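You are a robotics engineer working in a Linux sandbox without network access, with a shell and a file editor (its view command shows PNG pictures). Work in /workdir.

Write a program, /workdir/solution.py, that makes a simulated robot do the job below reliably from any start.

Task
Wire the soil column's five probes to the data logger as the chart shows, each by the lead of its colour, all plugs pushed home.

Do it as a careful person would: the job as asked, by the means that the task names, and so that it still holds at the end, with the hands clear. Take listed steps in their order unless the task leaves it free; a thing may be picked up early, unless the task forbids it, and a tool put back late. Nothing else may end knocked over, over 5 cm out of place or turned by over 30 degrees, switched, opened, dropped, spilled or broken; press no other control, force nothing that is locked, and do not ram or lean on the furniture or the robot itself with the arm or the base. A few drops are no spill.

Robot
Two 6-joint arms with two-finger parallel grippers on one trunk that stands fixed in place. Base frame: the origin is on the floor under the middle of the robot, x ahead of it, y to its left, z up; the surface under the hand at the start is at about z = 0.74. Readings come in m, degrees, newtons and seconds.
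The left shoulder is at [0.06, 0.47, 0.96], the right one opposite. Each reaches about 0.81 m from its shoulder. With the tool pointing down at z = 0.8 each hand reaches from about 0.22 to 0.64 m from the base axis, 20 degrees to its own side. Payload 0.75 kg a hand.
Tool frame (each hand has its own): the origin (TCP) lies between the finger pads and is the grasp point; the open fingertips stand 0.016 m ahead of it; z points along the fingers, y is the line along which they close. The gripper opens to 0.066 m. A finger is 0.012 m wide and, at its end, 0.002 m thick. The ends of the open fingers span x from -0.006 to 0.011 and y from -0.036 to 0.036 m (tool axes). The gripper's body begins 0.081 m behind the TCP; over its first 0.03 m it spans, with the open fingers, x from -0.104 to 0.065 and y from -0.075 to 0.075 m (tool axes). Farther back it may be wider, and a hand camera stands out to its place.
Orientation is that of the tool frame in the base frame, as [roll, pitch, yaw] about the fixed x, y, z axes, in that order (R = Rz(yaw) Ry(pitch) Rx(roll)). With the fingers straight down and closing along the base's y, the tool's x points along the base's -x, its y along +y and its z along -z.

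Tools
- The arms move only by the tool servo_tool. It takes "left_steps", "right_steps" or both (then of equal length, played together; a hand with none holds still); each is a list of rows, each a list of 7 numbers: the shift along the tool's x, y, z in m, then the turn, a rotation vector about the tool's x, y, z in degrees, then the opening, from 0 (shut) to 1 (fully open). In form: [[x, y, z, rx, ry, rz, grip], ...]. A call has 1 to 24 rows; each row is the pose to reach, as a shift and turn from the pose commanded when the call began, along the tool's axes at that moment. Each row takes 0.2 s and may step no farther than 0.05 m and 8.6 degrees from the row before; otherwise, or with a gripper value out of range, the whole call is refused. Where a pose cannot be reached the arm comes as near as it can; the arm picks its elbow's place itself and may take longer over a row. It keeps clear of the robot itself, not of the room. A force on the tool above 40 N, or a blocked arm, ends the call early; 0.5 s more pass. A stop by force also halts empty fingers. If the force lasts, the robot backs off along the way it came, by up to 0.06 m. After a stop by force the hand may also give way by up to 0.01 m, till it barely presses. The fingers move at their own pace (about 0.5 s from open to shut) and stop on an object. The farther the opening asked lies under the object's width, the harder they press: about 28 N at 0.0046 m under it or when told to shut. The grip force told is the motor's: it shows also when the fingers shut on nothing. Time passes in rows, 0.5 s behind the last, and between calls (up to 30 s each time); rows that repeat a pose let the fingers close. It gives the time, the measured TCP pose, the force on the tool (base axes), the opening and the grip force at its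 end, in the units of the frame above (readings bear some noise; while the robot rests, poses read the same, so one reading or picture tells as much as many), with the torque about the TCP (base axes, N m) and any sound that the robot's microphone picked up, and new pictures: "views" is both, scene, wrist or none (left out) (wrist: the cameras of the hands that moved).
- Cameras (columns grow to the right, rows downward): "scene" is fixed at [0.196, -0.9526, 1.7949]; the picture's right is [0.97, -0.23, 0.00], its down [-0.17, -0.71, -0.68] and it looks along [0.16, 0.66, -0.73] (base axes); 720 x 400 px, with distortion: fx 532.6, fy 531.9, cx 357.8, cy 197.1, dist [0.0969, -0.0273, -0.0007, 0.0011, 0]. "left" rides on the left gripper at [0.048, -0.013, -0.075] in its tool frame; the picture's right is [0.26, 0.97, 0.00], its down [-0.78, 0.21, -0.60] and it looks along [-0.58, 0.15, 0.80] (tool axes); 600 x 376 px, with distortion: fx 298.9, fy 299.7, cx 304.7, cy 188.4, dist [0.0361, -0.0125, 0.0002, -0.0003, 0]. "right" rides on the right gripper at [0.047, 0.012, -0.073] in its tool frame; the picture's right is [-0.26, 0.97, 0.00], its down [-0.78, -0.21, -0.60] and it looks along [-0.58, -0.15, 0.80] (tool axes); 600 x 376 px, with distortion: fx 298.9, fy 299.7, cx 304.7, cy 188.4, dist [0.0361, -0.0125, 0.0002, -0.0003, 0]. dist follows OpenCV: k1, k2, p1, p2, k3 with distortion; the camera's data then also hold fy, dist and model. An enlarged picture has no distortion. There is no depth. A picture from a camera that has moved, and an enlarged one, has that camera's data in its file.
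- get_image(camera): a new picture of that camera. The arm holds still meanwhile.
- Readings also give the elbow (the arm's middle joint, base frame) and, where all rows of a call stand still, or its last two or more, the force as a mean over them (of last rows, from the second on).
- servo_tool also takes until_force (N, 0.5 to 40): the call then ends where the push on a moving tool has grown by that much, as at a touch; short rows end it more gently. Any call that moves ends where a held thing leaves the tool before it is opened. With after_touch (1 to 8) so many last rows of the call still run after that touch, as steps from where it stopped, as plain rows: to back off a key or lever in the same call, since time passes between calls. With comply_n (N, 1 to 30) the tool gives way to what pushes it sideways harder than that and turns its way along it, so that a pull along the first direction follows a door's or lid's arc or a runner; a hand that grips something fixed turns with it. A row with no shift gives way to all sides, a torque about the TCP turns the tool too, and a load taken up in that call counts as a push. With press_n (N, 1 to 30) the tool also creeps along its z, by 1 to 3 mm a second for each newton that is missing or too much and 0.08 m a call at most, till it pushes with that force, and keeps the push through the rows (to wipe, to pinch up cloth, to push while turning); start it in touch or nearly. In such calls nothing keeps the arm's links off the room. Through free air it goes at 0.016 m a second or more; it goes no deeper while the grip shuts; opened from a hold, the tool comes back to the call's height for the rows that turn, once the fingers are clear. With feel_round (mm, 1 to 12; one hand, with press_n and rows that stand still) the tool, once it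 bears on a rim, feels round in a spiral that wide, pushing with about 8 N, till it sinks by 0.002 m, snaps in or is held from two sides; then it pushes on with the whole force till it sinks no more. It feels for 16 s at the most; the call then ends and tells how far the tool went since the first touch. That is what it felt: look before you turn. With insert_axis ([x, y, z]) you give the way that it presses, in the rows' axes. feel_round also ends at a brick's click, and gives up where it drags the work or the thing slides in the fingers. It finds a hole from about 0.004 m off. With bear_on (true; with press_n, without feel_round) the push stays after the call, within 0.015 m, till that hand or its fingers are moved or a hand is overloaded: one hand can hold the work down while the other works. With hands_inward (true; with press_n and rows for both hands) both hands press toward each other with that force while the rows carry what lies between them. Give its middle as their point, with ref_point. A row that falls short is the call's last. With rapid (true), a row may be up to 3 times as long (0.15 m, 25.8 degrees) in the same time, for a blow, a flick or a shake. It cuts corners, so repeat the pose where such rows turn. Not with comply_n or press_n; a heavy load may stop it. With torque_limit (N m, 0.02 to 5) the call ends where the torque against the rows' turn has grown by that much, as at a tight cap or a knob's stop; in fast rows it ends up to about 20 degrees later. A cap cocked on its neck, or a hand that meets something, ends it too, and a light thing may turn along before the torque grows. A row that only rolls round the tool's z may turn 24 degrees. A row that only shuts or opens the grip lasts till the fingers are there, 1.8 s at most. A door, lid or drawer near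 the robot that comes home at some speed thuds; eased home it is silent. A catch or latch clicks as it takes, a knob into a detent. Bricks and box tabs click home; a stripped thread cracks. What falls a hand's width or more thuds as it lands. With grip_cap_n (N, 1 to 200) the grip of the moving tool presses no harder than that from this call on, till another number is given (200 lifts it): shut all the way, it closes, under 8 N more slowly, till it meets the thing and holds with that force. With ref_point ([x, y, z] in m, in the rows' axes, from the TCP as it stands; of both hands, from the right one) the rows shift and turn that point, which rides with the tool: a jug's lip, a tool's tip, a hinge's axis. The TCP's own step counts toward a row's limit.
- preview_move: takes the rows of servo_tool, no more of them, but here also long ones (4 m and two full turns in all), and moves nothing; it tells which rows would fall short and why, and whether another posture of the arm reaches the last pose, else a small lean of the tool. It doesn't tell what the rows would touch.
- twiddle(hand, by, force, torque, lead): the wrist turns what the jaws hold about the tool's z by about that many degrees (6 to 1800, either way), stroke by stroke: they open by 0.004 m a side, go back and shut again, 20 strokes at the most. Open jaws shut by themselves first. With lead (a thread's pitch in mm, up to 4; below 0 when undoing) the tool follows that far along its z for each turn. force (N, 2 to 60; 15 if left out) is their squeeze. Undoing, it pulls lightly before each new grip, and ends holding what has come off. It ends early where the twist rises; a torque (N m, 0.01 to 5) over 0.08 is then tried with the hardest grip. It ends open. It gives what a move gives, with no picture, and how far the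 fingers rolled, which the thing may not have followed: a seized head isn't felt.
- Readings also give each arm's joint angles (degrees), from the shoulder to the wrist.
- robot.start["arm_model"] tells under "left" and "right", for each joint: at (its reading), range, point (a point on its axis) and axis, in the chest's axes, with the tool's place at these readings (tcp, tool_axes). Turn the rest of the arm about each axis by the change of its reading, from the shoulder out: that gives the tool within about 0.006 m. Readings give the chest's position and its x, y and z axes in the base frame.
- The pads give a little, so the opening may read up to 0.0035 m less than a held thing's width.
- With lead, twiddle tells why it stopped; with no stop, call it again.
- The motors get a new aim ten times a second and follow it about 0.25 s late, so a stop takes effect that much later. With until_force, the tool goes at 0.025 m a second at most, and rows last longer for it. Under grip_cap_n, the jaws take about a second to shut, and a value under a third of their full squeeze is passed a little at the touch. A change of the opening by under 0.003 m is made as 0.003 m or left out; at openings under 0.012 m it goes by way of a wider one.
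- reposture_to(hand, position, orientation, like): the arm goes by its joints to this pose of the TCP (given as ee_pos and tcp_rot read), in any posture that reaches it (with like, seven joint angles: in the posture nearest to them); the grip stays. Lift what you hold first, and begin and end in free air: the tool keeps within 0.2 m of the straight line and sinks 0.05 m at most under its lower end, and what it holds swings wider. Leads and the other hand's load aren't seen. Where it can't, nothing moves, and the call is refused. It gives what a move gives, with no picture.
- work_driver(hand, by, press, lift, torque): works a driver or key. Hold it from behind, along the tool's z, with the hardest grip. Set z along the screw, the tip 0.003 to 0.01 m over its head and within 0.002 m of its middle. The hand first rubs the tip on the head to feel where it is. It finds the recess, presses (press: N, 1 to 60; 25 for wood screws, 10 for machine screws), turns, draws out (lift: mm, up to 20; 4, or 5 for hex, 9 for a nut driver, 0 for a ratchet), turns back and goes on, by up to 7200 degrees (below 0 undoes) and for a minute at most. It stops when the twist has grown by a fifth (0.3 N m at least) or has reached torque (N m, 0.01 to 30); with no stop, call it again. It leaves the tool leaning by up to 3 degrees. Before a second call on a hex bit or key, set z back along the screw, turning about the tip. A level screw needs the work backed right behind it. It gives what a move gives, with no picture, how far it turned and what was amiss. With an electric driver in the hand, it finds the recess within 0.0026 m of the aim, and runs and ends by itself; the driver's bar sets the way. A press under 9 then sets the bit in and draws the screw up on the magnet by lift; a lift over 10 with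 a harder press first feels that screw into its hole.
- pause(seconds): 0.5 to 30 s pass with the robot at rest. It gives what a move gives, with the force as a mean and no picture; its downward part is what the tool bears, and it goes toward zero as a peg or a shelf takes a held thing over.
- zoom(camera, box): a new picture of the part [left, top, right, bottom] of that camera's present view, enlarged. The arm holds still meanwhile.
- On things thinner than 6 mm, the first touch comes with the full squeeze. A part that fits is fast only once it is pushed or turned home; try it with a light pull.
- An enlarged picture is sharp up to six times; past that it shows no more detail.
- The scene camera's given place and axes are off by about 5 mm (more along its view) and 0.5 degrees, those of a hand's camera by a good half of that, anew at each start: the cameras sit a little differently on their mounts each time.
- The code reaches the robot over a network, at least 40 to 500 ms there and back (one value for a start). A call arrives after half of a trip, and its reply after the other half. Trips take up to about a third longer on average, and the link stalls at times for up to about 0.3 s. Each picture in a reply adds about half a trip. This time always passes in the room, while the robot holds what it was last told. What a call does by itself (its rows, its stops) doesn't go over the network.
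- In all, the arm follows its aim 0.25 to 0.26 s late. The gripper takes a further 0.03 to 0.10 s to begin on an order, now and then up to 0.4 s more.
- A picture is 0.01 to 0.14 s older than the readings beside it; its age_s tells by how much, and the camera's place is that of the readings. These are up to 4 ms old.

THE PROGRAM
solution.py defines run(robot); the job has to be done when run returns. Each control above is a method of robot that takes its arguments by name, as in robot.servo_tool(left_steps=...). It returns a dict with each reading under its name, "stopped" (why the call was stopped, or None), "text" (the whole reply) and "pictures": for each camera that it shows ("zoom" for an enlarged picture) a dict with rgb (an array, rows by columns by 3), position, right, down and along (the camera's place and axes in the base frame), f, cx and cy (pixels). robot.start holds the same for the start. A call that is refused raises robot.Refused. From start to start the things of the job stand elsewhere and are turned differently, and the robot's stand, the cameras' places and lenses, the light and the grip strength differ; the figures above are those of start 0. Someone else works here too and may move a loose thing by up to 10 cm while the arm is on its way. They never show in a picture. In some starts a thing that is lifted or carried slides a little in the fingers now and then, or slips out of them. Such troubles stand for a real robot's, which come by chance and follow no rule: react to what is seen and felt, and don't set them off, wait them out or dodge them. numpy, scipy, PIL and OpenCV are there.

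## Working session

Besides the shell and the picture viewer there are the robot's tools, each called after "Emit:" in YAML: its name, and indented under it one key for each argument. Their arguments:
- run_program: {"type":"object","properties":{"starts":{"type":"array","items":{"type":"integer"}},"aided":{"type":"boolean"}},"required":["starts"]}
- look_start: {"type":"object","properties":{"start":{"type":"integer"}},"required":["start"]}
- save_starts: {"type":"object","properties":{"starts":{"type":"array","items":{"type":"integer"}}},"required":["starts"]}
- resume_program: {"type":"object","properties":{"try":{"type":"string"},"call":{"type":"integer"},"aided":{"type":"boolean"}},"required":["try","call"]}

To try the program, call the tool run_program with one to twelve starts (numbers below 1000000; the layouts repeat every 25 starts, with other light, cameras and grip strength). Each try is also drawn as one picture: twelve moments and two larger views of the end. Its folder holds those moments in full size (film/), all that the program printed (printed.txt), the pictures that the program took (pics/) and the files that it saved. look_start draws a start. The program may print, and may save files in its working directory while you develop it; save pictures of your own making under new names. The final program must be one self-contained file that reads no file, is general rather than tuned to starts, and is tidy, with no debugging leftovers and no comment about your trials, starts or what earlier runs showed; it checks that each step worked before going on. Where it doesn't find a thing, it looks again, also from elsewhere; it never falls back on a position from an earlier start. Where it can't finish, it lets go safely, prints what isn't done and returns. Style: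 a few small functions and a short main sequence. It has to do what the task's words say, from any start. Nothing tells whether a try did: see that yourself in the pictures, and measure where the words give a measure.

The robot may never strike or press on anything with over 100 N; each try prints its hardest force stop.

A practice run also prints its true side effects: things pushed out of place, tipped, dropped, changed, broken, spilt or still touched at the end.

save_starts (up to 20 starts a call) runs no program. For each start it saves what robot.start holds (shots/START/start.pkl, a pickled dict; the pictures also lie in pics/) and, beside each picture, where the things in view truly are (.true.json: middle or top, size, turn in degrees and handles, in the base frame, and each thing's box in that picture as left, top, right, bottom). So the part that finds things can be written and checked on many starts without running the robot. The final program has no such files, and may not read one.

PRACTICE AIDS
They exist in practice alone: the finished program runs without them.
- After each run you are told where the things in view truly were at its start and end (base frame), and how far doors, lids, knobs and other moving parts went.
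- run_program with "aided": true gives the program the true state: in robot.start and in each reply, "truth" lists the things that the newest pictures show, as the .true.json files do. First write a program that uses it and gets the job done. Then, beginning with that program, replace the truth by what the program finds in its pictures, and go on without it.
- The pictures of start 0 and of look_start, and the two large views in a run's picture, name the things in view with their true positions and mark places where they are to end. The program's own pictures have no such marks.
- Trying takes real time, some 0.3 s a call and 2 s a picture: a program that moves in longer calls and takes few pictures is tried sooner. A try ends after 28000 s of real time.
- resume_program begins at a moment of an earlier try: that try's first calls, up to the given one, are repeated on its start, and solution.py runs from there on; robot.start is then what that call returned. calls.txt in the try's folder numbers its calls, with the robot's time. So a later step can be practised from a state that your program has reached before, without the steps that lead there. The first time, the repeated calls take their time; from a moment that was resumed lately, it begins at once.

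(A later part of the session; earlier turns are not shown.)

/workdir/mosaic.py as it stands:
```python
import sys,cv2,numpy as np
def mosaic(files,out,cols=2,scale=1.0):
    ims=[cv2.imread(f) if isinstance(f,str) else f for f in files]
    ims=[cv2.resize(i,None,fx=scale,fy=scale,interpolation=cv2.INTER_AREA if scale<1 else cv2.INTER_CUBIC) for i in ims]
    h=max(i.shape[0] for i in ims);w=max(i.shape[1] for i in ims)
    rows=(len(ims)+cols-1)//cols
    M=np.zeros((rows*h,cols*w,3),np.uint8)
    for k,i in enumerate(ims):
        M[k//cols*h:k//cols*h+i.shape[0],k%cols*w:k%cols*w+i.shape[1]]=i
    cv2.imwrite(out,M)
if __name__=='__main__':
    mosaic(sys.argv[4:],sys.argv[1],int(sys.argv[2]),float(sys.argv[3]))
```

```bash
cd /workdir && cat src/c_sockets.py src/d_plugs.py src/e_chart.py; cat lib.py show.py
```

```text
# ---------------------------------------------------------------- sockets and calibration

def sample_at(image, pixels):
    return map_coordinates(image, [pixels[..., 1], pixels[..., 0]], order=1, mode="nearest")


def ellipse_spokes(ellipse, count=32):
    (_, _), (width, height), angle = ellipse
    turn = np.linspace(0, 2 * np.pi, count, endpoint=False)
    spokes = (width * np.cos(turn) + 1j * height * np.sin(turn)) / 2 * np.exp(1j * np.radians(angle))
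    return np.c_[spokes.real, spokes.imag]


def refine_disc(value, ellipse):
    """Fit the rim of a dark blob; returns the ellipse if it is a black disc round a metal ring."""
    radii = np.linspace(0, 1.5, 31)
    for _ in range(2):
        spokes = ellipse_spokes(ellipse)
        profile = sample_at(value, ellipse[0] + spokes[:, None] * radii[:, None])
        rise = np.clip(np.diff(profile[:, 14:]), 0, None) ** 2 + 1e-6
        rim = ellipse[0] + spokes * (rise @ (radii[14:-1] + 0.025) / rise.sum(1))[:, None]
        ellipse = cv2.fitEllipse(rim.astype(np.float32))
    mean = np.median(profile, 0)
    dark, around = mean[13:17].min(), mean[26]
    clear = np.percentile(profile[:, 26], 15) > 1.5 * dark + 8
    even = np.abs(profile - mean)[:, :17].mean() < 0.13 * (around - dark)
    hollow = mean[0] < dark + 0.5 * (around - dark) and mean[5:11].max() > dark + 2
    return ellipse if clear and even and hollow else None


def find_discs(view):
    """The pixels at which a picture shows sockets."""
    value = cv2.GaussianBlur(view.rgb.max(2).astype(np.float32), (0, 0), 0.5)
    discs = []
    for limit in (35, 45, 60, 80, 105):
        contours, _ = cv2.findContours((value < limit).astype(np.uint8), cv2.RETR_LIST, cv2.CHAIN_APPROX_NONE)
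        for contour in contours:
            if not 16 <= len(contour) <= 900:
                continue
            middle, size, angle = cv2.fitEllipse(contour)
            if not (min(size) > 5 and max(size) < 2.6 * min(size)):
                continue
            if abs(cv2.contourArea(contour) / (np.pi / 4 * size[0] * size[1]) - 1) > 0.08:
                continue
            if all(np.hypot(*(disc - middle)) > max(size) / 2 for disc in discs):
                ellipse = refine_disc(value, (middle, (size[0] + 1, size[1] + 1), angle))
                if ellipse:
                    discs.append(np.array(ellipse[0]))
    return np.reshape(discs, (-1, 2))


def socket_row(row, pitch):
    """The five sockets, from left to right, of a row given as middle and heading."""
    return row[:3] + np.outer(np.arange(5) - 2, level(row[3] - 90)) * pitch


def match_discs(view, discs, sockets):
    """Pairs of socket number and pixel; the discs may all lie a little off to the same side."""
    expected = view.project(sockets)
    spacing = np.median(np.linalg.norm(np.diff(expected, axis=0), axis=1))
    offsets = (discs[:, None] - expected).reshape(-1, 2) / spacing
    agree = np.linalg.norm(offsets[:, None] - offsets, axis=2) < 0.2
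    scores = agree.sum(1) - 3 * np.linalg.norm(offsets, axis=1)
    if not len(discs) or scores.max() < 0.3:
        return []
    return [(pair % 5, discs[pair // 5]) for pair in np.flatnonzero(agree[scores.argmax()])]


def whole_row(view, discs):
    """The five discs, from left to right, of a row that shows whole in this picture, or None."""
    length = 4 * SOCKET_PITCH[view.arm.side]
    for five in combinations(sorted(discs, key=lambda disc: -view.on_level(disc, SOCKET_Z)[0, 1]), 5):
        rays = view.rays(five)
        ends = rays[::4] * np.linalg.lstsq(rays[::4].T, rays[2], rcond=None)[0][:, None]
        row = view.place + np.linspace(*ends, 5) * length / np.linalg.norm(ends[0] - ends[1])
        in_line = np.linalg.norm(view.project(row) - five, axis=1).max() < 2.5
        if in_line and abs(row[2, 2] - SOCKET_Z) < 0.045 and row[0, 1] - row[4, 1] > 0.9 * length:
            return five
    return None


def camera_shift(views):
    """How far the camera sits from its given place, told by the corners of the open fingers."""
    brightest = np.max([view.rgb.max(2) for view in views], axis=0)
    brightest = cv2.resize(brightest, None, fx=4, fy=4, interpolation=cv2.INTER_CUBIC)
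    view, corners = copy(views[-1]), []
    view.update(np.zeros(12))
    for corner in FINGER_CORNERS:
        column, row = (4 * view.project(view.hand[0] + view.hand[1] @ corner)).astype(int)
        left, top = column - 160, row - 160
        patch = brightest[top:row + 200, left:column + 160]
        dark = (patch < np.mean(np.percentile(patch, [5, 80]))).astype(np.uint8)
        _, labels, stats, _ = cv2.connectedComponentsWithStats(cv2.morphologyEx(dark, cv2.MORPH_OPEN, np.ones((3, 3))))
        rows, columns = np.nonzero(labels == 1 + stats[1:, cv2.CC_STAT_AREA].argmax())
        near = corner[1] * view.mount[0][1] > 0
        reach = -rows - np.sign(corner[1]) * columns * (1.0 if near else 0.45)
        tip = reach > reach.max() - 2
        corners.append((np.array([left + columns[tip].mean(), top + rows[tip].mean()]) + 0.5) / 4 - 0.5)
    rays = view.rays(corners) @ view.hand[1]
    depths = np.linalg.lstsq(np.c_[-rays[0], rays[1]], FINGER_CORNERS[1] - FINGER_CORNERS[0], rcond=None)[0]
    return (FINGER_CORNERS - rays * depths[:, None]).mean(0) - view.mount[0]


def adjust(arm, sightings, row, shift, loss="soft_l1"):
    """Fit the arm's errors and the row to the sightings; returns the row and the misses in pixels."""
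    expected = np.r_[np.zeros(6), shift, np.zeros(3), row[:2], SOCKET_Z, 0]
    spread = np.r_[np.radians([0.3, 1, 1, 2, 2, 2]), [0.0005] * 3, np.radians([0.3] * 3), 0.1, 0.1, 0.002, 2]

    def misses(guess):
        sockets, result = socket_row(guess[12:], SOCKET_PITCH[arm.side]), []
        for view, pairs in sightings:
            view.update(guess[:12])
            result += [view.project(sockets[number]) - pixel for number, pixel in pairs]
        return np.ravel(result)

    fit = least_squares(lambda guess: np.r_[misses(guess) / 0.4, (guess - expected) / spread],
                        np.r_[arm.errors, row], x_scale=spread, loss=loss, max_nfev=25)
    arm.errors = fit.x[:12]
    return fit.x[12:], np.linalg.norm(misses(fit.x).reshape(-1, 2), axis=1)


def aim(view, point, pixel_row, distance, axes):
    """The TCP's place from which the camera, with these tool axes, shows a point in this pixel row."""
    pixel = view.middle[0] - 0.15 * (pixel_row - 70) * view.arm.sign, pixel_row
    offset = view.place + unit(view.rays(pixel)[0]) * distance - view.hand[0]
    return point - axes @ (offset @ view.hand[1])


def find_row(arm):
    """Look about until one picture shows all five of this hand's sockets; returns it and their discs."""
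    axes = tool_axes(-15 * arm.sign, 33, -9 * arm.sign)
    for x, y in ((0.43, 0.0), (0.48, 0.0), (0.43, 0.1), (0.43, -0.1), (0.48, 0.1), (0.48, -0.1), (0.38, 0.0)):
        place = np.array([x, ROW_Y[arm.side] + y, 0.945])
        for _ in range(3):
            if arm.posture(place, axes) is None:
                break
            view = arm.look_from(place, axes)
            discs = find_discs(view)
            five = whole_row(view, discs)
            if five is not None:
                return view, five
            if len(discs) < 2:
                break
            place = aim(view, np.median(view.on_level(discs, SOCKET_Z), axis=0), 65, 0.28, axes)
    raise Trouble(f"the {arm.side} hand's sockets were not found")


def survey_sockets(arm):
    """Find this hand's row of sockets and calibrate the arm on it.  Returns the sockets and the sightings."""
    pitch = SOCKET_PITCH[arm.side]
    view, five = find_row(arm)
    sightings = [(view, list(enumerate(five)))]
    row, _ = adjust(arm, sightings, np.r_[view.on_level(five[2], SOCKET_Z)[0], 0], np.zeros(3))
    for heading, tilt, roll, distance, socket, pixel_row in SURVEY:
        axes = tool_axes(heading * arm.sign, tilt, roll * arm.sign)
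        place = aim(view, row[:3] + [0, socket * pitch * arm.sign, 0], pixel_row, distance, axes)
        if arm.posture(place, axes) is not None:
            view = arm.look_from(place, axes)
            sightings.append((view, match_discs(view, find_discs(view), socket_row(row, pitch))))
            row, _ = adjust(arm, sightings, row, np.zeros(3))
    row, misses = adjust(arm, sightings, row, camera_shift([view for view, _ in sightings]), loss="cauchy")
    say(arm.side, 'cal', np.degrees(arm.errors[:6]).round(2), (arm.errors[6:9]*1000).round(1), np.degrees(arm.errors[9:]).round(2), row, len(misses), np.percentile(misses,[50,90]).round(2), [len(p) for v,p in sightings])
    if len(misses) < 15 or np.median(misses) > 1.5:
        raise Trouble(f"the {arm.side} arm could not be calibrated")
    return [Part(place, rot([0, 0, np.radians(row[3])])) for place in socket_row(row, pitch)], sightings


# Heading, tilt and roll of the hand, the camera's distance, and which socket it shows in which pixel row.
SURVEY = ((-25, 28, -25, 0.23, 0, 75), (0, 25, -30, 0.22, 0, 75), (25, 25, -10, 0.22, 0, 75),
          (25, 0, 0, 0.22, 0, 240), (0, 15, -10, 0.2, 1, 220), (0, 15, -10, 0.2, -1, 220),
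          (0, -10, 0, 0.24, 0, 280), (-30, 0, 0, 0.22, 0, 240), (-30, 25, 15, 0.22, 0, 70))


# ---------------------------------------------------------------- plugs

def tint(rgb, colour):
    """How strongly each pixel shows this colour."""
    red, green, blue = np.moveaxis(rgb.astype(np.float32), -1, 0)
    if colour == "white":
        return np.minimum(np.minimum(red, green), 1.2 * blue)
    strength = {"red": red - green - np.abs(green - blue),
                "yellow": np.minimum(red, green) - 1.3 * blue - np.maximum(red - 1.5 * green, 0),
                "green": 1.5 * (green - np.maximum(red, blue)),
                "blue": 1.3 * (blue - np.maximum(red, green))}[colour]
    return np.maximum(strength, 0)


def rim(x, radius):
    turn = np.linspace(0, 2 * np.pi, 36, endpoint=False)
    return np.c_[np.full(len(turn), x), radius * np.cos(turn), radius * np.sin(turn)]


BARREL = np.vstack([rim(end * (PLUG_HALF - back), PLUG_RADIUS - inset)
                    for end in (-1, 1) for back, inset in ((0, 0.0007), (0.0007, 0))])
DISC = np.vstack([rim(0, SOCKET_RADIUS), rim(0.0006, SOCKET_RADIUS)])


class Part:
    """A plug (its barrel's middle) or a socket (its mouth); x points the way the pin goes in."""

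    def __init__(self, middle, axes, quality=0.0):
        self.middle, self.axes, self.quality = middle, axes, quality

    @property
    def pin(self):
        return self.axes[:, 0]

    def at(self, distance):
        """Points on the plug's axis, so far ahead of its middle."""
        return self.middle + np.multiply.outer(distance, self.pin)

    def carried(self, place, axes):
        """This plug, given in the frame of a hand, when the hand has that pose."""
        return Part(place + axes @ self.middle, axes @ self.axes, self.quality)

    def seen_from(self, place, axes):
        return Part((self.middle - place) @ axes, axes.T @ self.axes, self.quality)


def outline(view, shape, plug, count=64):
    """Evenly spaced points of the barrel's outline (plug's frame), with their normals in the picture."""
    pixels = view.project(plug.middle + shape @ plug.axes.T)
    hull = cv2.convexHull(pixels.astype(np.float32), returnPoints=False).ravel()
    hull = np.r_[hull, hull[0]]
    edges = np.diff(pixels[hull], axis=0)
    run = np.r_[0, np.cumsum(np.linalg.norm(edges, axis=1))]
    marks = np.linspace(0, run[-1], count, endpoint=False)
    points = np.column_stack([np.interp(marks, run, values) for values in shape[hull].T])
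    normals = unit(edges[np.searchsorted(run, marks, side="right") - 1])[:, ::-1] * [1, -1]
    return points, normals


def fit_outline(view, strength, shape, guess, spread, reaches=(0.004, 0.003, 0.002, 0.001)):
    """Lay a shape's outline on the edges in a picture.  spread: how far it may shift, pitch and yaw."""
    def moved(change):
        return Part(guess.middle + guess.axes @ change[:3], guess.axes @ rot([0, *change[3:5]]))

    def pixels(change, points):
        part = moved(change)
        return view.project(part.middle + points @ part.axes.T)

    scale = view.focal[0] / np.linalg.norm(guess.middle - view.place)
    noise = max(0.5, 0.00015 * scale)
    change, spread = np.zeros(6), np.r_[spread, 0.5]      # the last: pixels by which edges seem to lie inside
    for reach in reaches:
        points, normals = outline(view, shape, moved(change))
        starts = pixels(change, points)
        steps = np.linspace(-1, 1, 41) * max(reach * scale, 3)
        profile = sample_at(strength, starts[:, None] + normals[:, None] * steps[:, None])
        fall = np.clip(profile[:, :-4] - profile[:, 4:], 0, None)
        weights = np.clip(fall - 0.6 * fall.max(1, keepdims=True), 0, None) + 1e-6
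        weights *= np.abs(steps[2:-2] - steps[2:-2][fall.argmax(1), None]) < 3.5
        edges = starts + normals * (weights @ steps[2:-2] / weights.sum(1))[:, None]
        contrast = profile[:, :20].max(1) - profile[:, 20:].min(1)
        good = (contrast > 0.3 * np.median(profile[:, :8]) + 5) & view.shows(edges, 1)
        tolerance = max(reach * scale / noise / 4, 1.5)

        def misses(change):
            return (((pixels(change, points) - edges) * normals).sum(1)[good] - change[5]) / noise

        def costs(change):
            miss = misses(change) / tolerance
            return np.r_[tolerance * np.sign(miss) * np.sqrt(np.log1p(miss ** 2)), 2 * change / spread]

        change = least_squares(costs, change, x_scale=spread, max_nfev=8).x
    part = moved(change)
    part.quality = np.sum(np.abs(misses(change)) < 2.5) / len(points)
    return part


def fit_plug(view, colour, guess, spread):
    return fit_outline(view, cv2.GaussianBlur(tint(view.rgb, colour), (0, 0), 0.8), BARREL, guess, spread)


def fit_socket(view, guess):
    """The socket as this picture shows it, or the guess where it doesn't show well."""
    value = cv2.GaussianBlur(view.rgb.max(2).astype(np.float32), (0, 0), 0.6)
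    socket = fit_outline(view, value.max() - value, DISC, guess, [0.003, 0.01, 0.01, 0.005, 0.005])
    say('   socket',((socket.middle-guess.middle)*1000).round(1),round(socket.quality,2))
    return Part(socket.middle, guess.axes, socket.quality) if socket.quality > 0.5 else guess


def barrel_kernels(cell):
    along, across = np.meshgrid(*[np.arange(-0.021, 0.0211, cell)] * 2, indexing="ij")
    for heading in range(0, 180, 15):
        x, y = np.abs(rot([0, 0, -np.radians(heading)])[:2, :2] @ [along.ravel(), across.ravel()])
        inside, beside = (x < 0.014) & (y < 0.0065), (x < 0.014) & (y > 0.011) & (y < 0.015)
        yield heading, (inside / inside.sum() - beside / beside.sum()).reshape(along.shape).astype(np.float32)


def pin_evidence(view, strength, plug):
    """Above zero where the bright pin is ahead of the barrel and the black boot and the cord behind it."""
    def along(image, distances):
        pixels = view.project(plug.at(np.array(distances))[:, None] + np.outer([-0.001, 0, 0.001], plug.axes[:, 1]))
        return np.where(view.shows(pixels), sample_at(image, pixels), np.nan).max(1)

    inner = np.nanmedian(np.r_[along(strength, [-0.008, 0, 0.008]), 1])
    cord, bright = np.array([0.032, 0.035, 0.038]), np.array([0.022, 0.0235, 0.025])
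    grey = view.rgb.min(2).astype(np.float32)
    ends = [np.nan_to_num(along(strength, -end * cord) / inner).clip(0, 0.8).mean()
            + np.nan_to_num(along(grey, end * bright) / 200, nan=0.3).clip(0, 0.8).mean() for end in (1, -1)]
    return ends[0] - ends[1]


def find_plugs(view, colour, boxes):
    """The plugs of one colour that lie on the bench, clear of the boxes."""
    cell = 0.0015
    xs, ys = np.arange(0.17, boxes[0][0][0] + 0.03, cell), view.place[1] + np.arange(-0.35, 0.35, cell)
    grid = np.stack(np.broadcast_arrays(xs[:, None], ys, BENCH_Z + PLUG_RADIUS), -1)
    top, strength = tint(view.sample(grid), colour), cv2.GaussianBlur(tint(view.rgb, colour), (0, 0), 0.6)
    headings, responses = zip(*[(heading, cv2.filter2D(top, -1, kernel)) for heading, kernel in barrel_kernels(cell)])
    best = np.max(responses, axis=0) * (unit(view.place - grid)[..., 2] > 0.5) * (clearance(grid, boxes) > -0.002)
    plugs = []
    for _ in range(6):
        row, column = np.unravel_index(best.argmax(), best.shape)
        if best[row, column] < 30:
            break
        cv2.circle(best, (int(column), int(row)), int(0.022 / cell), 0, -1)
        heading = headings[np.argmax([response[row, column] for response in responses])]
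        guess = Part(grid[row, column], rot([0, 0, np.radians(heading)]))
        plug = fit_outline(view, strength, BARREL, guess, [0.02, 0.02, 0.002, 0.04, 0.4])
        evidence = pin_evidence(view, strength, plug)
        if plug.quality > 0.55:
            axes = plug.axes if evidence > 0 else plug.axes * [-1, -1, 1]
            plugs.append(Part(plug.middle, axes, plug.quality * min(0.6 + 0.7 * abs(evidence), 1)))
    return plugs


# ---------------------------------------------------------------- chart and probes

def glyph(mask):
    """A mark cut out, scaled to a common size and normalised for comparison."""
    left, top, width, height = cv2.boundingRect((mask > 0.5 * mask.max()).astype(np.uint8))
    cut = cv2.resize(mask[top:top + height, left:left + width].astype(np.float32), (18, 26), interpolation=cv2.INTER_AREA)
    cut = cv2.GaussianBlur(np.pad(cut, 3), (0, 0), 1.3)[3:-3, 3:-3].ravel()
    return unit(cut - cut.mean())


def digit_scores(mask):
    """How much a mark is like each of the digits 1 to 5."""
    drawn = [[cv2.putText(np.zeros((120, 120), np.uint8), digit, (20, 100), font, 3, 1, 10) for digit in "12345"]
             for font in (cv2.FONT_HERSHEY_SIMPLEX, cv2.FONT_HERSHEY_DUPLEX, cv2.FONT_HERSHEY_COMPLEX)]
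    return np.max([[glyph(digit) @ glyph(mask) for digit in font] for font in drawn], axis=0)


def line_end(picture, colour):
    """Column and row of the right end of the chart's line of this colour, or None."""
    strength = cv2.blur(tint(picture, colour), (15, 1))
    lines = np.clip(strength - np.maximum(np.roll(strength, 14, 0), np.roll(strength, -14, 0)), 0, None)
    _, labels, stats, _ = cv2.connectedComponentsWithStats((lines > max(0.35 * lines.max(), 12)).astype(np.uint8))
    if len(stats) < 2 or stats[1:, cv2.CC_STAT_WIDTH].max() < 50:
        return None
    rows, columns = np.nonzero(labels == 1 + stats[1:, cv2.CC_STAT_WIDTH].argmax())
    return columns.max(), int(rows[columns > columns.max() - 20].mean())


def read_chart(view, middle):
    """The channel number for each colour, from a picture of the wall round this point, or None."""
    ups, lefts = np.arange(0.2, -0.2, -0.001), np.arange(0.3, -0.3, -0.001)
    picture = view.sample(middle + np.stack(np.broadcast_arrays(0.0, lefts, ups[:, None]), -1))
    ends = [line_end(picture, colour) for colour in COLOURS[:4]]
    if None in ends:
        return None
    pitch = int(np.diff(np.sort([row for _, row in ends])).min())
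    if pitch < 15 or np.ptp([column for column, _ in ends]) > pitch:
        return None
    scores = np.zeros((5, 5))        # the white lead gets the number that is left over
    for number, (column, row) in enumerate(ends):
        box = cv2.getRectSubPix(picture.max(2), (int(1.6 * pitch), pitch), (column + 0.6 * pitch, float(row)))
        ink = np.clip(np.median(box) - cv2.resize(box, None, fx=3, fy=3, interpolation=cv2.INTER_CUBIC), 0, None)
        _, labels, stats, centres = cv2.connectedComponentsWithStats((ink > 0.5 * ink.max()).astype(np.uint8))
        sizes = stats[:, 2:4] / (3 * pitch)
        marks = np.flatnonzero((sizes[:, 1] > 0.3) & (sizes[:, 0] > 0.12) & (sizes.max(1) < 0.72))
        if len(marks):
            mark = marks[np.linalg.norm(centres[marks] - np.array(ink.shape[::-1]) / 2, axis=1).argmin()]
            scores[number] = digit_scores(ink * cv2.dilate((labels == mark).astype(np.uint8), np.ones((5, 5))))
    digits = linear_sum_assignment(-scores)[1]
    say('chart',pitch,scores[:4].round(2).tolist())
    if np.any(scores.argmax(1)[:4] != digits[:4]) or scores.max(1)[:4].min() < 0.4:
        return None
    return dict(zip(COLOURS, digits + 1))


def find_channels(arm, probes):
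    """Look at the chart on the wall, from several places if need be."""
    middle = probes[2].middle + [0.2, -0.2, 0.16]
    for x, y, z in ((0.38, 0, 0.98), (0.43, 0.05, 1.0), (0.38, -0.06, 1.02), (0.38, 0.12, 0.98), (0.32, 0.05, 1.05)):
        place = np.array([x, max(middle[1] + y, 0.02), z])
        axes = tool_axes(heading_of(middle - place) - 8, 50)
        if arm.posture(place, axes) is not None:
            channels = read_chart(arm.look_from(place, axes), middle)
            if channels:
                return channels
    raise Trouble("the chart could not be read")


def probes_by_colour(probes, sightings):
    """Tell each probe's colour from its face round the socket."""
    scores = []
    for number, probe in enumerate(probes):
        face = probe.middle + rim(0, 0.0085)[None]
        rgb = np.median(np.vstack([view.sample(face)[0] for view, pairs in sightings if number in dict(pairs)]), axis=0)
        scores.append([tint(rgb, colour) / rgb.max() for colour in COLOURS])
    return {COLOURS[colour]: probes[number] for number, colour in zip(*linear_sum_assignment(-np.array(scores)))}


import pickle,json,glob,time,numpy as np
src=''.join(open(f).read() for f in sorted(glob.glob('/workdir/src/*.py')))
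exec(src)
from mosaic import mosaic
class Fake:
    def __init__(s,start): s.start=start
def views_of(run,side,errors=None):
    L=pickle.load(open(run+'/log.pkl','rb'));a=Arm(Fake(L[0][2]),side);V=[]
    if errors is not None:a.errors=errors
    for i,(n,k,o) in enumerate(L):
        if side+'_ee_pos' in o:a.read(o)
        for c,p in o.get('pictures',{}).items():
            if c==side or c=='zoom' and k['camera']==side:
                v=View(a,p);v.call=i;v.zoom=c=='zoom';v.truth=o.get('truth');v.width=a.width;V.append(v)
    return a,V
def recal(a,V,verbose=True):
    V=[v for v in V if not v.zoom and v.width>0.06 and v.call>0]
    for k,v in enumerate(V):
        five=whole_row(v,find_discs(v))
        if five is not None:break
    else: return None
    S=[(v,list(enumerate(five)))]
    row,_=adjust(a,S,np.r_[v.on_level(five[2],SOCKET_Z)[0],0],np.zeros(3))
    for v in V[k+1:]:
        v.update(a.errors)
        S.append((v,match_discs(v,find_discs(v),socket_row(row,SOCKET_PITCH[a.side]))))
        row,_=adjust(a,S,row,np.zeros(3))
    row,m=adjust(a,S,row,camera_shift(V),'cauchy')
    if verbose:print(a.side,np.degrees(a.errors[:6]).round(2),(a.errors[6:9]*1000).round(1),np.degrees(a.errors[9:]).round(2),row,len(m),np.percentile(m,[50,90]).round(2),[len(p) for v,p in S])
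    return row
def draw(im,v,p,col=(255,0,255),shape=BARREL):
    pts,_=outline(v,shape,p);px=v.project(p.middle+pts@p.axes.T)
    cv2.polylines(im,[(px*16).astype(np.int32)],True,col,1,cv2.LINE_AA,4)
    t=v.project(p.at(PLUG_TIP if shape is BARREL else 0));cv2.circle(im,tuple((t*16).astype(int)),40,col,1,cv2.LINE_AA,4)
import sys,pickle,cv2,numpy as np
from mosaic import mosaic
run=sys.argv[1];lo=int(sys.argv[2]);hi=int(sys.argv[3]);cols=int(sys.argv[4]) if len(sys.argv)>4 else 3;sc=float(sys.argv[5]) if len(sys.argv)>5 else 1
L=pickle.load(open(run+'/log.pkl','rb'));ims=[]
for i,(n,k,o) in enumerate(L):
    if lo<=i<=hi:
        for c,p in o.get('pictures',{}).items():
            im=np.ascontiguousarray(p['rgb'][...,::-1]);cv2.putText(im,'%d %s'%(i,c),(5,25),0,0.8,(0,255,255),2);ims.append(im)
mosaic(ims,'v/a.png',cols,sc)
```

```bash
cd /workdir && grep -v " to \[" runs/018_start19/out.txt | cut -c1-130 | grep -v "push" | head -220
```

```text
left cal [ 0.02  0.28 -0.05 -3.73 -0.5   1.85] [-1.9 -1.5  5. ] [-0.38 -0.11 -0.03] [0.5942 0.2933 0.7934 1.224 ] 30 [0.16 0.49] [
chart 39 [[0.28, 0.92, 0.5, -0.1, 0.11], [0.95, 0.51, 0.33, 0.37, 0.18], [0.44, 0.01, 0.27, 0.82, 0.12], [0.04, 0.17, 0.55, -0.09,
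{'red': np.int64(2), 'yellow': np.int64(1), 'green': np.int64(4), 'blue': np.int64(5), 'white': np.int64(3)}
== left yellow 112 [0.5565 0.486  0.7465] 83
  close [([0.557, 0.486, 0.747], 85, np.float64(0.89))]
  plan 10 -15 0.028
  hover [0.5575 0.487  0.7445] 84.6 0.91
  grip 0.0125 [0.0024 0.005  0.0138]
  roll 0
   held [ 3.   0.4 15.4] tilt 10.2 yaw -0.3 0.69
   held [ 2.9  0.5 15.2] tilt 10.3 yaw -0.2 0.72
   socket [-0.4  0.1  0.3] 0.91
   held [ 2.9  0.4 15.4] tilt 10.5 yaw -0.3 0.69
   socket [-0.2 -0.2  0.1] 0.91
   tip [-0.2  0.5 -0.2]
   seat [ 2.1  0.5 -0.5] 0.53
== left blue 181 [0.4679 0.5335 0.7461] 105
  close [([0.468, 0.533, 0.747], 105, np.float64(0.86))]
  plan 15 0 0.028
  hover [0.4678 0.5341 0.7449] 104.7 0.89
  grip 0.0125 [0.0015 0.0009 0.0111]
  roll -5
   held [ 2.3  0.4 11.1] tilt 15.3 yaw 0.7 0.61
   held [1.9 0.2 8.4] tilt 1.2 yaw 0.2 0.53
   socket [-0.9  0.1  0.9] 1.0
TROUBLE the blue plug sits badly in the fingers
== left red 229 [0.4071 0.3536 0.7462] 95
  close [([0.401, 0.349, 0.747], 76, np.float64(0.89))]
  plan 15 0 0.028
  hover [0.4011 0.3493 0.7456] 76.0 0.91
  grip 0.0125 [0.0016 0.0015 0.0146]
  roll 0
   held [ 1.6  0.8 14.9] tilt 14.5 yaw 0.5 0.75
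   held [ 1.7  0.7 14.9] tilt 14.3 yaw 0.4 0.78
   socket [-0.8 -0.2  0.2] 1.0
   held [ 1.5  0.8 14.9] tilt 14.0 yaw 0.3 0.78
   socket [0.2 0.3 0.1] 0.83
   tip [-0.2  0.6 -1.9]
   seat [ 2.2 -0.1 -0.4] 0.5
== left green 291 [0.3943 0.5346 0.7462] 91
  close [([0.395, 0.534, 0.747], 92, np.float64(0.88))]
  plan 15 0 0.028
  hover [0.3944 0.5342 0.7448] 91.5 0.89
  grip 0.0125 [0.0047 0.0022 0.0107]
  roll 0
   held [ 5.7  0.2 10.5] tilt 15.8 yaw 0.1 0.72
   held [ 5.5  0.3 10.1] tilt 16.2 yaw 0.2 0.8
   socket [-0.7 -0.1  0.5] 0.81
   held [5.6 0.2 9.9] tilt 15.9 yaw 0.2 0.78
   socket [-0.1 -3.6  1.8] 0.16
   tip [-2.5  1.7 -4.2]
   seat [ 1.7  0.3 -0.8] 0.56
== left white 355 [0.3429 0.3894 0.7464] 95
  close [([0.342, 0.39, 0.747], 79, np.float64(0.78))]
  plan 15 0 0.028
  hover [0.3421 0.39   0.7456] 79.1 0.91
  grip 0.0125 [0.0011 0.0006 0.0112]
  roll -20
   held [ 1.5  0.4 10.5] tilt 14.0 yaw 1.0 0.61
TROUBLE the white plug sits badly in the fingers
== left blue 411 [0.4569 0.2203 0.7465] -33
  close [([0.455, 0.265, 0.746], -42, np.float64(0.84))]
  plan 15 0 0.028
  hover [0.4563 0.2637 0.7433] -40.1 0.88
  grip 0.0125 [0.003  0.0012 0.0149]
  roll 0
   held [3.4 0.3 9.5] tilt 15.9 yaw -1.1 0.61
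   held [3.5 0.3 9. ] tilt 15.8 yaw -1.6 0.61
   socket [-0.5  0.2  0.5] 0.89
   held [ 3.6  0.4 10.3] tilt 21.7 yaw -0.1 0.62
   socket [-0.3  0.1 -0.1] 0.81
   tip [-0.5 -0.6  5. ]
   seat [ 1.9 -0.  -0.5] 0.38
== left white 478 [0.4548 0.1515 0.7467] -13
  close [([0.456, 0.152, 0.746], -12, np.float64(0.77))]
  plan 15 0 0.028
  hover [0.4567 0.1517 0.7447] -12.1 0.91
  grip 0.0125 [0.0045 0.0021 0.0149]
  roll -20
   held [ 4.2  0.3 12.6] tilt 19.6 yaw -0.3 0.64
   held [ 4.2  0.6 12.5] tilt 19.7 yaw -0.1 0.69
   socket [-0.9  0.4  0.6] 0.95
   held [ 4.1  0.4 12.7] tilt 19.7 yaw 0.0 0.66
   socket [-0.1  0.1  0.3] 0.81
   tip [-1.9 -0.3 -1.9]
   seat [ 1.2  0.2 -1. ] 0.69
right cal [ 0.    0.24 -0.41 -0.76 -3.49  0.47] [ 1.6 -0.6 -1. ] [-0.07 -0.04  0.03] [ 0.6049 -0.1432  0.7951 -0.0899] 41 [0.31 1.
== right yellow 605 [ 0.5103 -0.2501  0.7467] -93
  close [([0.511, -0.25, 0.746], -93, np.float64(0.88))]
  plan 15 0 0.028
  hover [ 0.5105 -0.2507  0.7467] -92.7 0.88
  grip 0.0125 [ 0.0018 -0.0024  0.012 ]
  roll 30
   held [ 1.5 -0.1 10.2] tilt 15.0 yaw -0.6 0.75
   held [ 1.5  0.2 10.6] tilt 14.9 yaw -0.4 0.77
   socket [0.1 0.3 0.1] 1.0
   held [ 1.9 -0.2 10.9] tilt 14.8 yaw -0.3 0.78
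   socket [-0.2 -0.3 -0.2] 1.0
   tip [ 0.4  0.7 -0.9]
   seat [ 1.4  0.3 -0.7] 0.91
== right blue 665 [ 0.5668 -0.1566  0.7463] -93
  close [([0.567, -0.157, 0.746], -93, np.float64(0.91))]
  plan 15 25 0.028
  hover [ 0.5673 -0.1573  0.7473] -93.0 0.88
  grip 0.0122 [ 0.0002 -0.0033  0.016 ]
  roll 5
   held [ 0.1 -0.6 18.1] tilt 15.2 yaw -0.8 0.73
   held [-0.5 -0.7 18.5] tilt 14.3 yaw -0.7 0.73
   socket [0.2 0.1 0.7] 1.0
   held [-0.3 -0.7 18.6] tilt 14.1 yaw -0.4 0.73
   socket [-0.3 -0.1  0. ] 1.0
   tip [-1.5 -1.8 -1.6]
   held [-0.1 -0.7 17.6] tilt 9.5 yaw -0.4 0.72
   held [-0.4 -0.5 17.9] tilt 8.8 yaw -0.2 0.73
   socket [0.4 0.  0.3] 1.0
   held [-0.  -0.8 18. ] tilt 8.0 yaw 0.1 0.75
   socket [-0.3 -0.  -0.1] 1.0
   tip [1.1 0.7 1.2]
   held [-0.2 -0.4 17.1] tilt 4.8 yaw -0.2 0.78
TROUBLE the blue plug sits badly in the fingers
== right red 786 [ 0.4558 -0.2289  0.7467] -86
  close [([0.457, -0.227, 0.747], -85, np.float64(0.88))]
  plan 15 0 0.028
  hover [ 0.457  -0.2274  0.7472] -85.4 0.88
  grip 0.0125 [0.0021 0.0004 0.0148]
  roll 30
   held [ 2.4 -0.5 13.6] tilt 16.1 yaw -0.3 0.78
   held [ 2.7  0.  13.7] tilt 15.9 yaw -0.2 0.78
   socket [-0.   0.2  0.2] 1.0
   held [ 2.6 -0.4 14.4] tilt 15.6 yaw -0.1 0.78
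   socket [-0.2 -0.2  0.1] 1.0
   tip [-1.1 -0.1 -1.5]
   seat [ 1.   0.1 -0.7] 0.89
== right white 852 [ 0.3847 -0.361   0.7463] -106
  close [([0.385, -0.361, 0.747], -107, np.float64(0.77))]
  plan 15 0 0.028
  hover [ 0.3852 -0.361   0.7479] -107.4 0.81
  grip 0.0125 [ 0.0005 -0.0006  0.0099]
  roll 30
   held [ 0.6 -0.   9.7] tilt 15.5 yaw -0.7 0.72
   held [ 1.  -0.3 10. ] tilt 15.8 yaw -0.7 0.75
   socket [0.1 0.1 0.2] 1.0
   held [ 1.  -0.4  9.8] tilt 14.8 yaw -0.6 0.45
   socket [-0.3 -0.   0.2] 1.0
   tip [-0.3 -2.4 -0.9]
   seat [ 0.8 -0.3 -0.4] 0.58
== right green 917 [ 0.3463 -0.2069  0.7462] -89
  close [([0.345, -0.204, 0.747], -74, np.float64(0.89))]
  plan 15 0 0.028
  hover [ 0.3453 -0.2046  0.7471] -74.0 0.88
  grip 0.0125 [ 0.0009 -0.0033  0.0105]
  roll 20
   held [ 0.5 -0.4 10.4] tilt 14.6 yaw 0.2 0.75
   held [ 1.  -0.7 10.2] tilt 14.9 yaw 0.2 0.73
   socket [ 0.  -0.   0.1] 1.0
   held [ 0.6 -0.3 10.3] tilt 14.9 yaw 0.2 0.73
   socket [-0.1  0.1  0.5] 1.0
   tip [-0.3 -0.5 -0.7]
   seat [ 1.2  0.  -0.9] 0.83
== right blue 975 [ 0.4559 -0.2999  0.7463] -43
  close [([0.462, -0.306, 0.747], -58, np.float64(0.86))]
  plan 15 0 0.028
  hover [ 0.4627 -0.3058  0.7476] -58.4 0.89
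  grip 0.0125 [0.0027 0.0024 0.012 ]
  roll 5
   held [ 2.8 -0.5 12.1] tilt 16.9 yaw 0.1 0.72
   held [ 2.7 -0.4 12.1] tilt 17.0 yaw 0.0 0.73
   socket [0.  0.  0.5] 1.0
   held [ 2.7 -0.1 11.9] tilt 16.9 yaw -0.0 0.73
   socket [-0.4  0.2  0.3] 1.0
   tip [-0.2  0.4 -1.1]
   seat [ 1.1 -0.1 -0.8] 0.89
```

```bash
cd /workdir && grep -E "push|==|tip|TROUBLE" runs/018_start19/out.txt | cut -c1-140 | sed -e 's/Time passed.*//' -e 's/\[\]//' | awk '{$1=$1};1' | head -230
```

```text
== left yellow 112 [0.5565 0.486 0.7465] 83
tip [-0.2 0.5 -0.2]
push 157 3.0 [0.8 1.4 0.5] [-8.8 2.2 -0.4]
push 158 5.0 [2.4 1.4 1.7] [-13.7 1.4 0.6]
push 159 5.0 [3.1 0.8 0.2] [-12.7 1.3 0.6]
push 160 7.0 [ 3.6 0.6 -0.4] [-14.2 2.1 0.2]
push 161 9.0 [ 3.9 0.7 -0.5] [-12.7 1.6 0.3]
push 162 11.0 [ 5.5 0.2 -1.1] [-15.3 2.4 -2.8]
push 163 11.0 [ 6.8 0.3 -1.4] [-16.9 2.7 -1.8]
push 164 11.0 [ 7.7 0.3 -1.3] [-15.7 2.8 -2.6]
push 165 14.0 [ 9.5 0.1 -1. ] [-13.3 1.2 -3. ]
push 166 14.0 [ 9.8 0.2 -0.9] [-15. 2.5 -3.2]
push 167 17.0 [10.6 0.4 -1.2] [-20. 2.2 -3. ]
push 168 20.0 [10.9 0.4 -1.1] [-22.4 2.7 -3.7]
push 169 23.0 [11.7 0.1 -0.7] [-26.4 3.2 -3.2]
push 170 26.0 [12.9 0.1 -1. ] [-26.9 4.1 -4.1]
push 171 29.0 [16.3 0.1 -0.6] [-29.8 4. -3.6] ['heard: snap']
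== left blue 181 [0.4679 0.5335 0.7461] 105
TROUBLE the blue plug sits badly in the fingers
== left red 229 [0.4071 0.3536 0.7462] 95
tip [-0.2 0.6 -1.9]
push 272 3.0 [ 1.9 -0.4 -0.9] [-10. 0.7 1.3]
push 273 3.0 [ 4. -0.3 -0.8] [-10.2 0.7 -0.1]
push 274 3.0 [ 5.3 0.2 -1.1] [-11.3 0.7 1.8]
push 275 3.0 [ 6. 0.6 -1.2] [-13.1 0.4 2.8]
push 276 6.0 [ 6.9 0.3 -1.2] [-11.8 0.2 1.4]
push 277 9.0 [ 8.4 0.4 -0.9] [-12.6 1.1 -0.2]
push 278 9.0 [ 8.8 0.4 -0.9] [-12.6 0.3 1. ]
push 279 12.0 [10.7 0.3 -1.3] [-18.6 0.6 -0.3]
push 280 12.0 [11.4 0.3 -1.3] [-20.9 0.8 1.8]
push 281 15.0 [12. 0.3 -1.3] [-24.1 1.7 1.2]
push 282 18.0 [12.7 0.3 -1.2] [-25.8 2.5 0.6]
push 283 21.0 [14.4 0.3 -1.1] [-19.5 1.2 -2.3]
push 284 21.0 [16.6 0.3 -1. ] [-19.4 -1.1 -1. ] ['heard: snap']
== left green 291 [0.3943 0.5346 0.7462] 91
tip [-2.5 1.7 -4.2]
push 336 3.0 [-1.6 1.2 -4. ] [-8. 2.4 0.3]
push 337 5.0 [ 0.7 1.9 -2.1] [-7.8 2.1 0.5]
push 338 5.0 [ 3.9 0.2 -0.9] [-10.4 3.8 0.9]
push 339 5.0 [ 5.6 0.2 -1. ] [-14.7 4.7 1.7]
push 340 5.0 [ 6.7 0.3 -0.8] [-16.7 4.7 3.6]
push 341 8.0 [ 8.2 0.1 -0.9] [-12. 4.4 0.1]
push 342 8.0 [ 9.4 0. -0.9] [-16.5 4.4 0.9]
push 343 8.0 [10. -0. -0.9] [-17.6 5.3 2.3]
push 344 11.0 [11. 0.1 -1.1] [-13.8 3.3 3. ]
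push 345 14.0 [11.3 0.1 -1.2] [-21.8 5.4 2.4]
push 346 17.0 [11.6 -0.1 -1.2] [-22.6 5.2 2.4]
push 347 20.0 [14.5 0. -1. ] [-16. 3.6 -1.6] ['heard: snap']
== left white 355 [0.3429 0.3894 0.7464] 95
TROUBLE the white plug sits badly in the fingers
== left blue 411 [0.4569 0.2203 0.7465] -33
tip [-0.5 -0.6 5. ]
push 458 3.0 [1.1 0.4 1.5] [-8.8 4.8 1.6]
push 459 3.0 [ 2. -0.4 1.4] [-10.9 5.9 1.5]
push 460 5.0 [ 3.2 -0.3 -0.2] [-12.1 5.3 0.3]
push 461 7.0 [ 4.2 -0.2 -0.7] [-12.3 6.2 0.5]
push 462 9.0 [ 5.7 -0.1 -0.7] [-8.2 3.4 -0.6]
push 463 9.0 [ 6.1 -0.1 -0.8] [-8. 2.4 -0.3]
push 464 12.0 [ 6.2 -0. -0.7] [-17. 7.9 -2. ]
push 465 15.0 [ 8.5 -0.2 -0.8] [-8.1 2.6 -3.1]
push 466 15.0 [ 9.6 -0. -0.7] [-16.6 6. -2.6]
push 467 18.0 [10.6 -0. -1. ] [-16.4 6. -1.7]
push 468 21.0 [11.3 -0.1 -1. ] [-19.1 5. -1.2]
push 469 24.0 [11.8 -0.2 -1.1] [-25.5 9.3 -2. ]
push 470 27.0 [12. -0.3 -1.1] [-26.5 7.8 -2.3]
push 471 30.0 [14.8 -0.1 -0.9] [-20.6 6.1 -4.1] ['heard: snap']
== left white 478 [0.4548 0.1515 0.7467] -13
tip [-1.9 -0.3 -1.9]
push 527 3.0 [-0.4 0.6 -2.4] [-3.1 1.3 1.8]
push 528 3.0 [ 1.3 0.6 -1.3] [-9.1 4.9 2.1]
push 529 3.0 [ 3.7 0.3 -0.7] [-10.3 3.9 0.8]
push 530 3.0 [ 4.6 0. -1. ] [-11.2 4.9 2.2]
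push 531 5.0 [ 5.8 -0.2 -1.2] [-14.6 6.4 2.1]
push 532 8.0 [ 6.8 -0.1 -1.3] [-15.6 6.8 2.1]
push 533 11.0 [ 9.4 -0. -1.1] [-14.8 6. 1.1]
push 534 11.0 [11.2 -0.2 -1.1] [-21.5 9.3 3.6]
push 535 11.0 [11.6 -0.2 -1.1] [-23. 9.2 2.9]
push 536 14.0 [12.1 -0.5 -1.2] [-22.6 8.6 4.1]
push 537 17.0 [14.9 -0.4 -1.1] [-17.4 4.9 0.8] ['heard: snap']
== right yellow 605 [ 0.5103 -0.2501 0.7467] -93
tip [ 0.4 0.7 -0.9]
push 647 3.0 [ 2.7 -0.1 -0.5] [-10.2 -6.4 0.8]
push 648 3.0 [ 4.1 0.5 -0.6] [-13.7 -7.1 2.3]
push 649 3.0 [ 4.4 0.5 -0.7] [-14.8 -7.9 1.3]
push 650 5.0 [ 5.5 0.6 -0.7] [-16.9 -10. 1.7]
push 651 8.0 [ 8.4 0.7 -0.4] [-15.9 -8.7 0.3]
push 652 8.0 [ 9.7 1. -0.8] [-21.2 -12.5 2.9]
push 653 8.0 [10.5 0.7 -0.9] [-14.3 -8.1 4.2]
push 654 11.0 [10.7 1. -0.9] [-24.7 -13. 3.4]
push 655 14.0 [11. 1.2 -1. ] [-21.3 -9.2 5.6]
push 656 17.0 [11.4 1.4 -0.9] [-24. -10.4 3.1]
push 657 20.0 [11.9 1.3 -1. ] [-14.4 -4.2 0.4]
push 658 23.0 [15.1 1.4 -0.7] [-20.9 -7.8 -0.6] ['heard: snap']
== right blue 665 [ 0.5668 -0.1566 0.7463] -93
tip [-1.5 -1.8 -1.6]
push 712 3.0 [ 0.5 -1.1 0. ] [-7.9 -1.8 1.1]
push 713 3.0 [ 2.3 -0. 0.6] [-11.7 -4.8 0.1]
push 714 3.0 [ 3.5 0.2 -0.3] [-11.5 -3.9 -0.1]
push 715 3.0 [ 4.6 -0.1 -0.6] [-12.5 -5. -0.5]
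push 716 5.0 [ 5.6 -0.2 -0.6] [-10.6 -4.7 0.7]
push 717 8.0 [ 6.6 0. -0.6] [-11.2 -4.3 0.2]
push 718 11.0 [9. 0.1 0.9] [-17.5 -5.4 -0.4]
push 719 11.0 [9.1 0.2 0.6] [-23.4 -7.7 2. ]
push 720 14.0 [9.1 0.2 0.5] [-25.4 -7.2 0.9]
push 721 17.0 [9.1 0.2 0.5] [-20.7 -6.4 2.4]
push 722 20.0 [9.2 0.4 0.4] [-20.1 -4.5 1.9]
push 723 23.0 [9.7 0.6 0.3] [-19. -3.7 0.7]
push 724 26.0 [10. 0.8 0.2] [-26.5 -5.8 -0.3]
push 725 29.0 [10.1 0.9 0.2] [-27.3 -6.1 0.1]
push 726 32.0 [10.8 1.4 0.1] [-29.9 -7.1 0.7]
tip [1.1 0.7 1.2]
push 753 3.0 [1.7 0.8 0.8] [-11.1 -5.8 0. ]
push 754 5.0 [2.6 0.1 0.5] [-11.9 -4. 0.4]
push 755 7.0 [ 4.2 -0.3 -0.5] [-6.6 -2.8 -1.1]
push 756 7.0 [ 5.2 -0.2 -0.3] [-14.9 -5.4 -1.3]
push 757 10.0 [ 6.2 -0.2 -0.1] [-7.9 -2.6 -0.8]
push 758 13.0 [ 8.9 -0.3 0.9] [-19.2 -6. -0.6]
push 759 13.0 [ 8.9 -0.2 0.8] [-23.2 -7.7 1.6]
push 760 16.0 [ 9. -0.2 0.5] [-26.8 -8.2 2.1]
push 761 19.0 [ 9. -0. 0.4] [-17.7 -3.2 2.7]
push 762 22.0 [9.2 0.1 0.3] [-24.3 -6.1 -0.2]
push 763 25.0 [9.4 0.5 0.3] [-28.6 -7.1 0.9]
push 764 28.0 [9.6 0.7 0.2] [-28.8 -7.8 -1.1]
push 765 31.0 [9.6 0.4 0.2] [-6.1 -2.8 -0.4]
TROUBLE the blue plug sits badly in the fingers
== right red 786 [ 0.4558 -0.2289 0.7467] -86
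tip [-1.1 -0.1 -1.5]
push 832 3.0 [ 1.1 -2. -1. ] [-2.8 -1.2 2.2]
push 833 3.0 [ 1.8 -1. -0.6] [-11.7 -4.9 1.2]
push 834 5.0 [ 2.5 -0.3 -0.5] [-11.9 -5.2 1. ]
push 835 7.0 [ 3. 0.2 -0.8] [-9.2 -2.6 0.3]
push 836 9.0 [ 4.6 0.2 -0.4] [-13.2 -4.3 0.3]
push 837 9.0 [ 5.7 0.4 -0.5] [-16.1 -6.4 1.7]
push 838 12.0 [ 6.2 0.4 -0.5] [-15. -5.4 -0.5]
push 839 15.0 [ 8.5 -0.1 0.5] [-20. -7.9 1.2]
push 840 15.0 [9.6 0.1 0.2] [-21.2 -7.6 1.3]
push 841 18.0 [11. 0.1 -0.6] [-24.2 -8.6 2.6]
push 842 18.0 [11.5 0.9 -1.4] [-23.3 -8.6 1.9]
push 843 21.0 [11.8 0.9 -1.5] [-18.5 -6.2 0.2]
push 844 24.0 [15.9 0.4 -0.1] [-24.3 -7.3 0.1] ['heard: snap']
== right white 852 [ 0.3847 -0.361 0.7463] -106
tip [-0.3 -2.4 -0.9]
push 897 3.0 [ 1.3 -1.1 0.3] [-8. -3.7 1.9]
push 898 3.0 [ 2.2 -0.5 -0.3] [-10.4 -3.4 1.3]
push 899 5.0 [ 3. 0. -0.6] [-10.1 -3.9 1.7]
push 900 7.0 [ 4.2 -0.2 -0.8] [-10.5 -2.5 1.7]
push 901 9.0 [ 5.3 0.3 -0.7] [-14.9 -4.9 1.4]
push 902 12.0 [ 6. -0. -0.6] [-11.7 -2.1 -1.2]
push 903 15.0 [ 7.3 0.3 -0.6] [-9.5 -1.9 -0.9]
push 904 15.0 [ 8.2 0.2 -0.4] [-16.3 -3.4 -0.7]
push 905 18.0 [ 9.3 0.2 -0.8] [-16.7 -4.4 -0.3]
push 906 21.0 [10.9 0.4 -0.9] [-25.8 -8.7 0.9]
push 907 21.0 [13.1 0.5 -0.7] [-19.6 -5. -1.8]
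push 908 21.0 [15. 0.3 -0.6] [-24.4 -5.6 0.1] ['heard: snap']
== right green 917 [ 0.3463 -0.2069 0.7462] -89
tip [-0.3 -0.5 -0.7]
push 956 3.0 [ 1.5 -1.2 1.1] [-9.6 -3.7 1. ]
push 957 3.0 [ 2.8 -0.1 -0.1] [-10.2 -3.8 0.5]
push 958 3.0 [ 3.3 0.1 -0.7] [-10.8 -3.5 -0.4]
push 959 5.0 [ 4.1 0.4 -0.7] [-5.3 -0.9 -0.2]
push 960 7.0 [ 5.1 0.3 -1. ] [-13.5 -4. -1. ]
push 961 10.0 [ 5.8 0.6 -0.8] [-13.6 -2.4 -0.8]
push 962 13.0 [ 7.9 0.3 -0.7] [-12.3 -2.3 -0.9]
push 963 13.0 [ 9.2 0.3 -0.8] [-15.7 -3.3 -0.6]
push 964 13.0 [10.3 0.5 -0.8] [-19.6 -5.5 0.4]
push 965 16.0 [11.2 0.3 -1.1] [-16.3 -3.5 0.4]
push 966 19.0 [13.2 0.5 -0.8] [-20.1 -4.6 -1. ]
push 967 19.0 [15.8 0.5 -1.2] [-25. -7.7 0.6] ['heard: snap']
== right blue 975 [ 0.4559 -0.2999 0.7463] -43
tip [-0.2 0.4 -1.1]
push 1019 3.0 [ 1. -1.3 -1. ] [-4.6 -2.7 1.5]
push 1020 3.0 [ 1.4 -1.8 -1. ] [-4.9 -1.3 1.1]
push 1021 5.0 [ 2.6 -0.5 -0.5] [-10.7 -3.2 0.2]
push 1022 5.0 [ 3.8 0. -0.7] [-11.9 -3.6 0.5]
push 1023 7.0 [ 5. 0.1 -0.7] [-13.2 -5.2 1.8]
push 1024 9.0 [ 6.8 -0.1 -0.6] [-12.1 -3.6 1.3]
push 1025 9.0 [ 8.7 0.1 -0.6] [-16.5 -4.9 0.2]
push 1026 9.0 [ 9.3 0. -0.9] [-17.5 -5.8 0.9]
push 1027 12.0 [ 9.6 0.2 -1. ] [-17.9 -5.5 1.4]
push 1028 15.0 [10.3 0.2 -0.8] [-20.2 -6.1 1. ]
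push 1029 18.0 [10.6 0.2 -0.8] [-19.8 -5. 1. ]
push 1030 21.0 [11.3 0.5 -1. ] [-26.2 -7.3 0. ]
push 1031 24.0 [14.2 0.3 -0.8] [-18.6 -3.7 -3.7] ['heard: snap']
```

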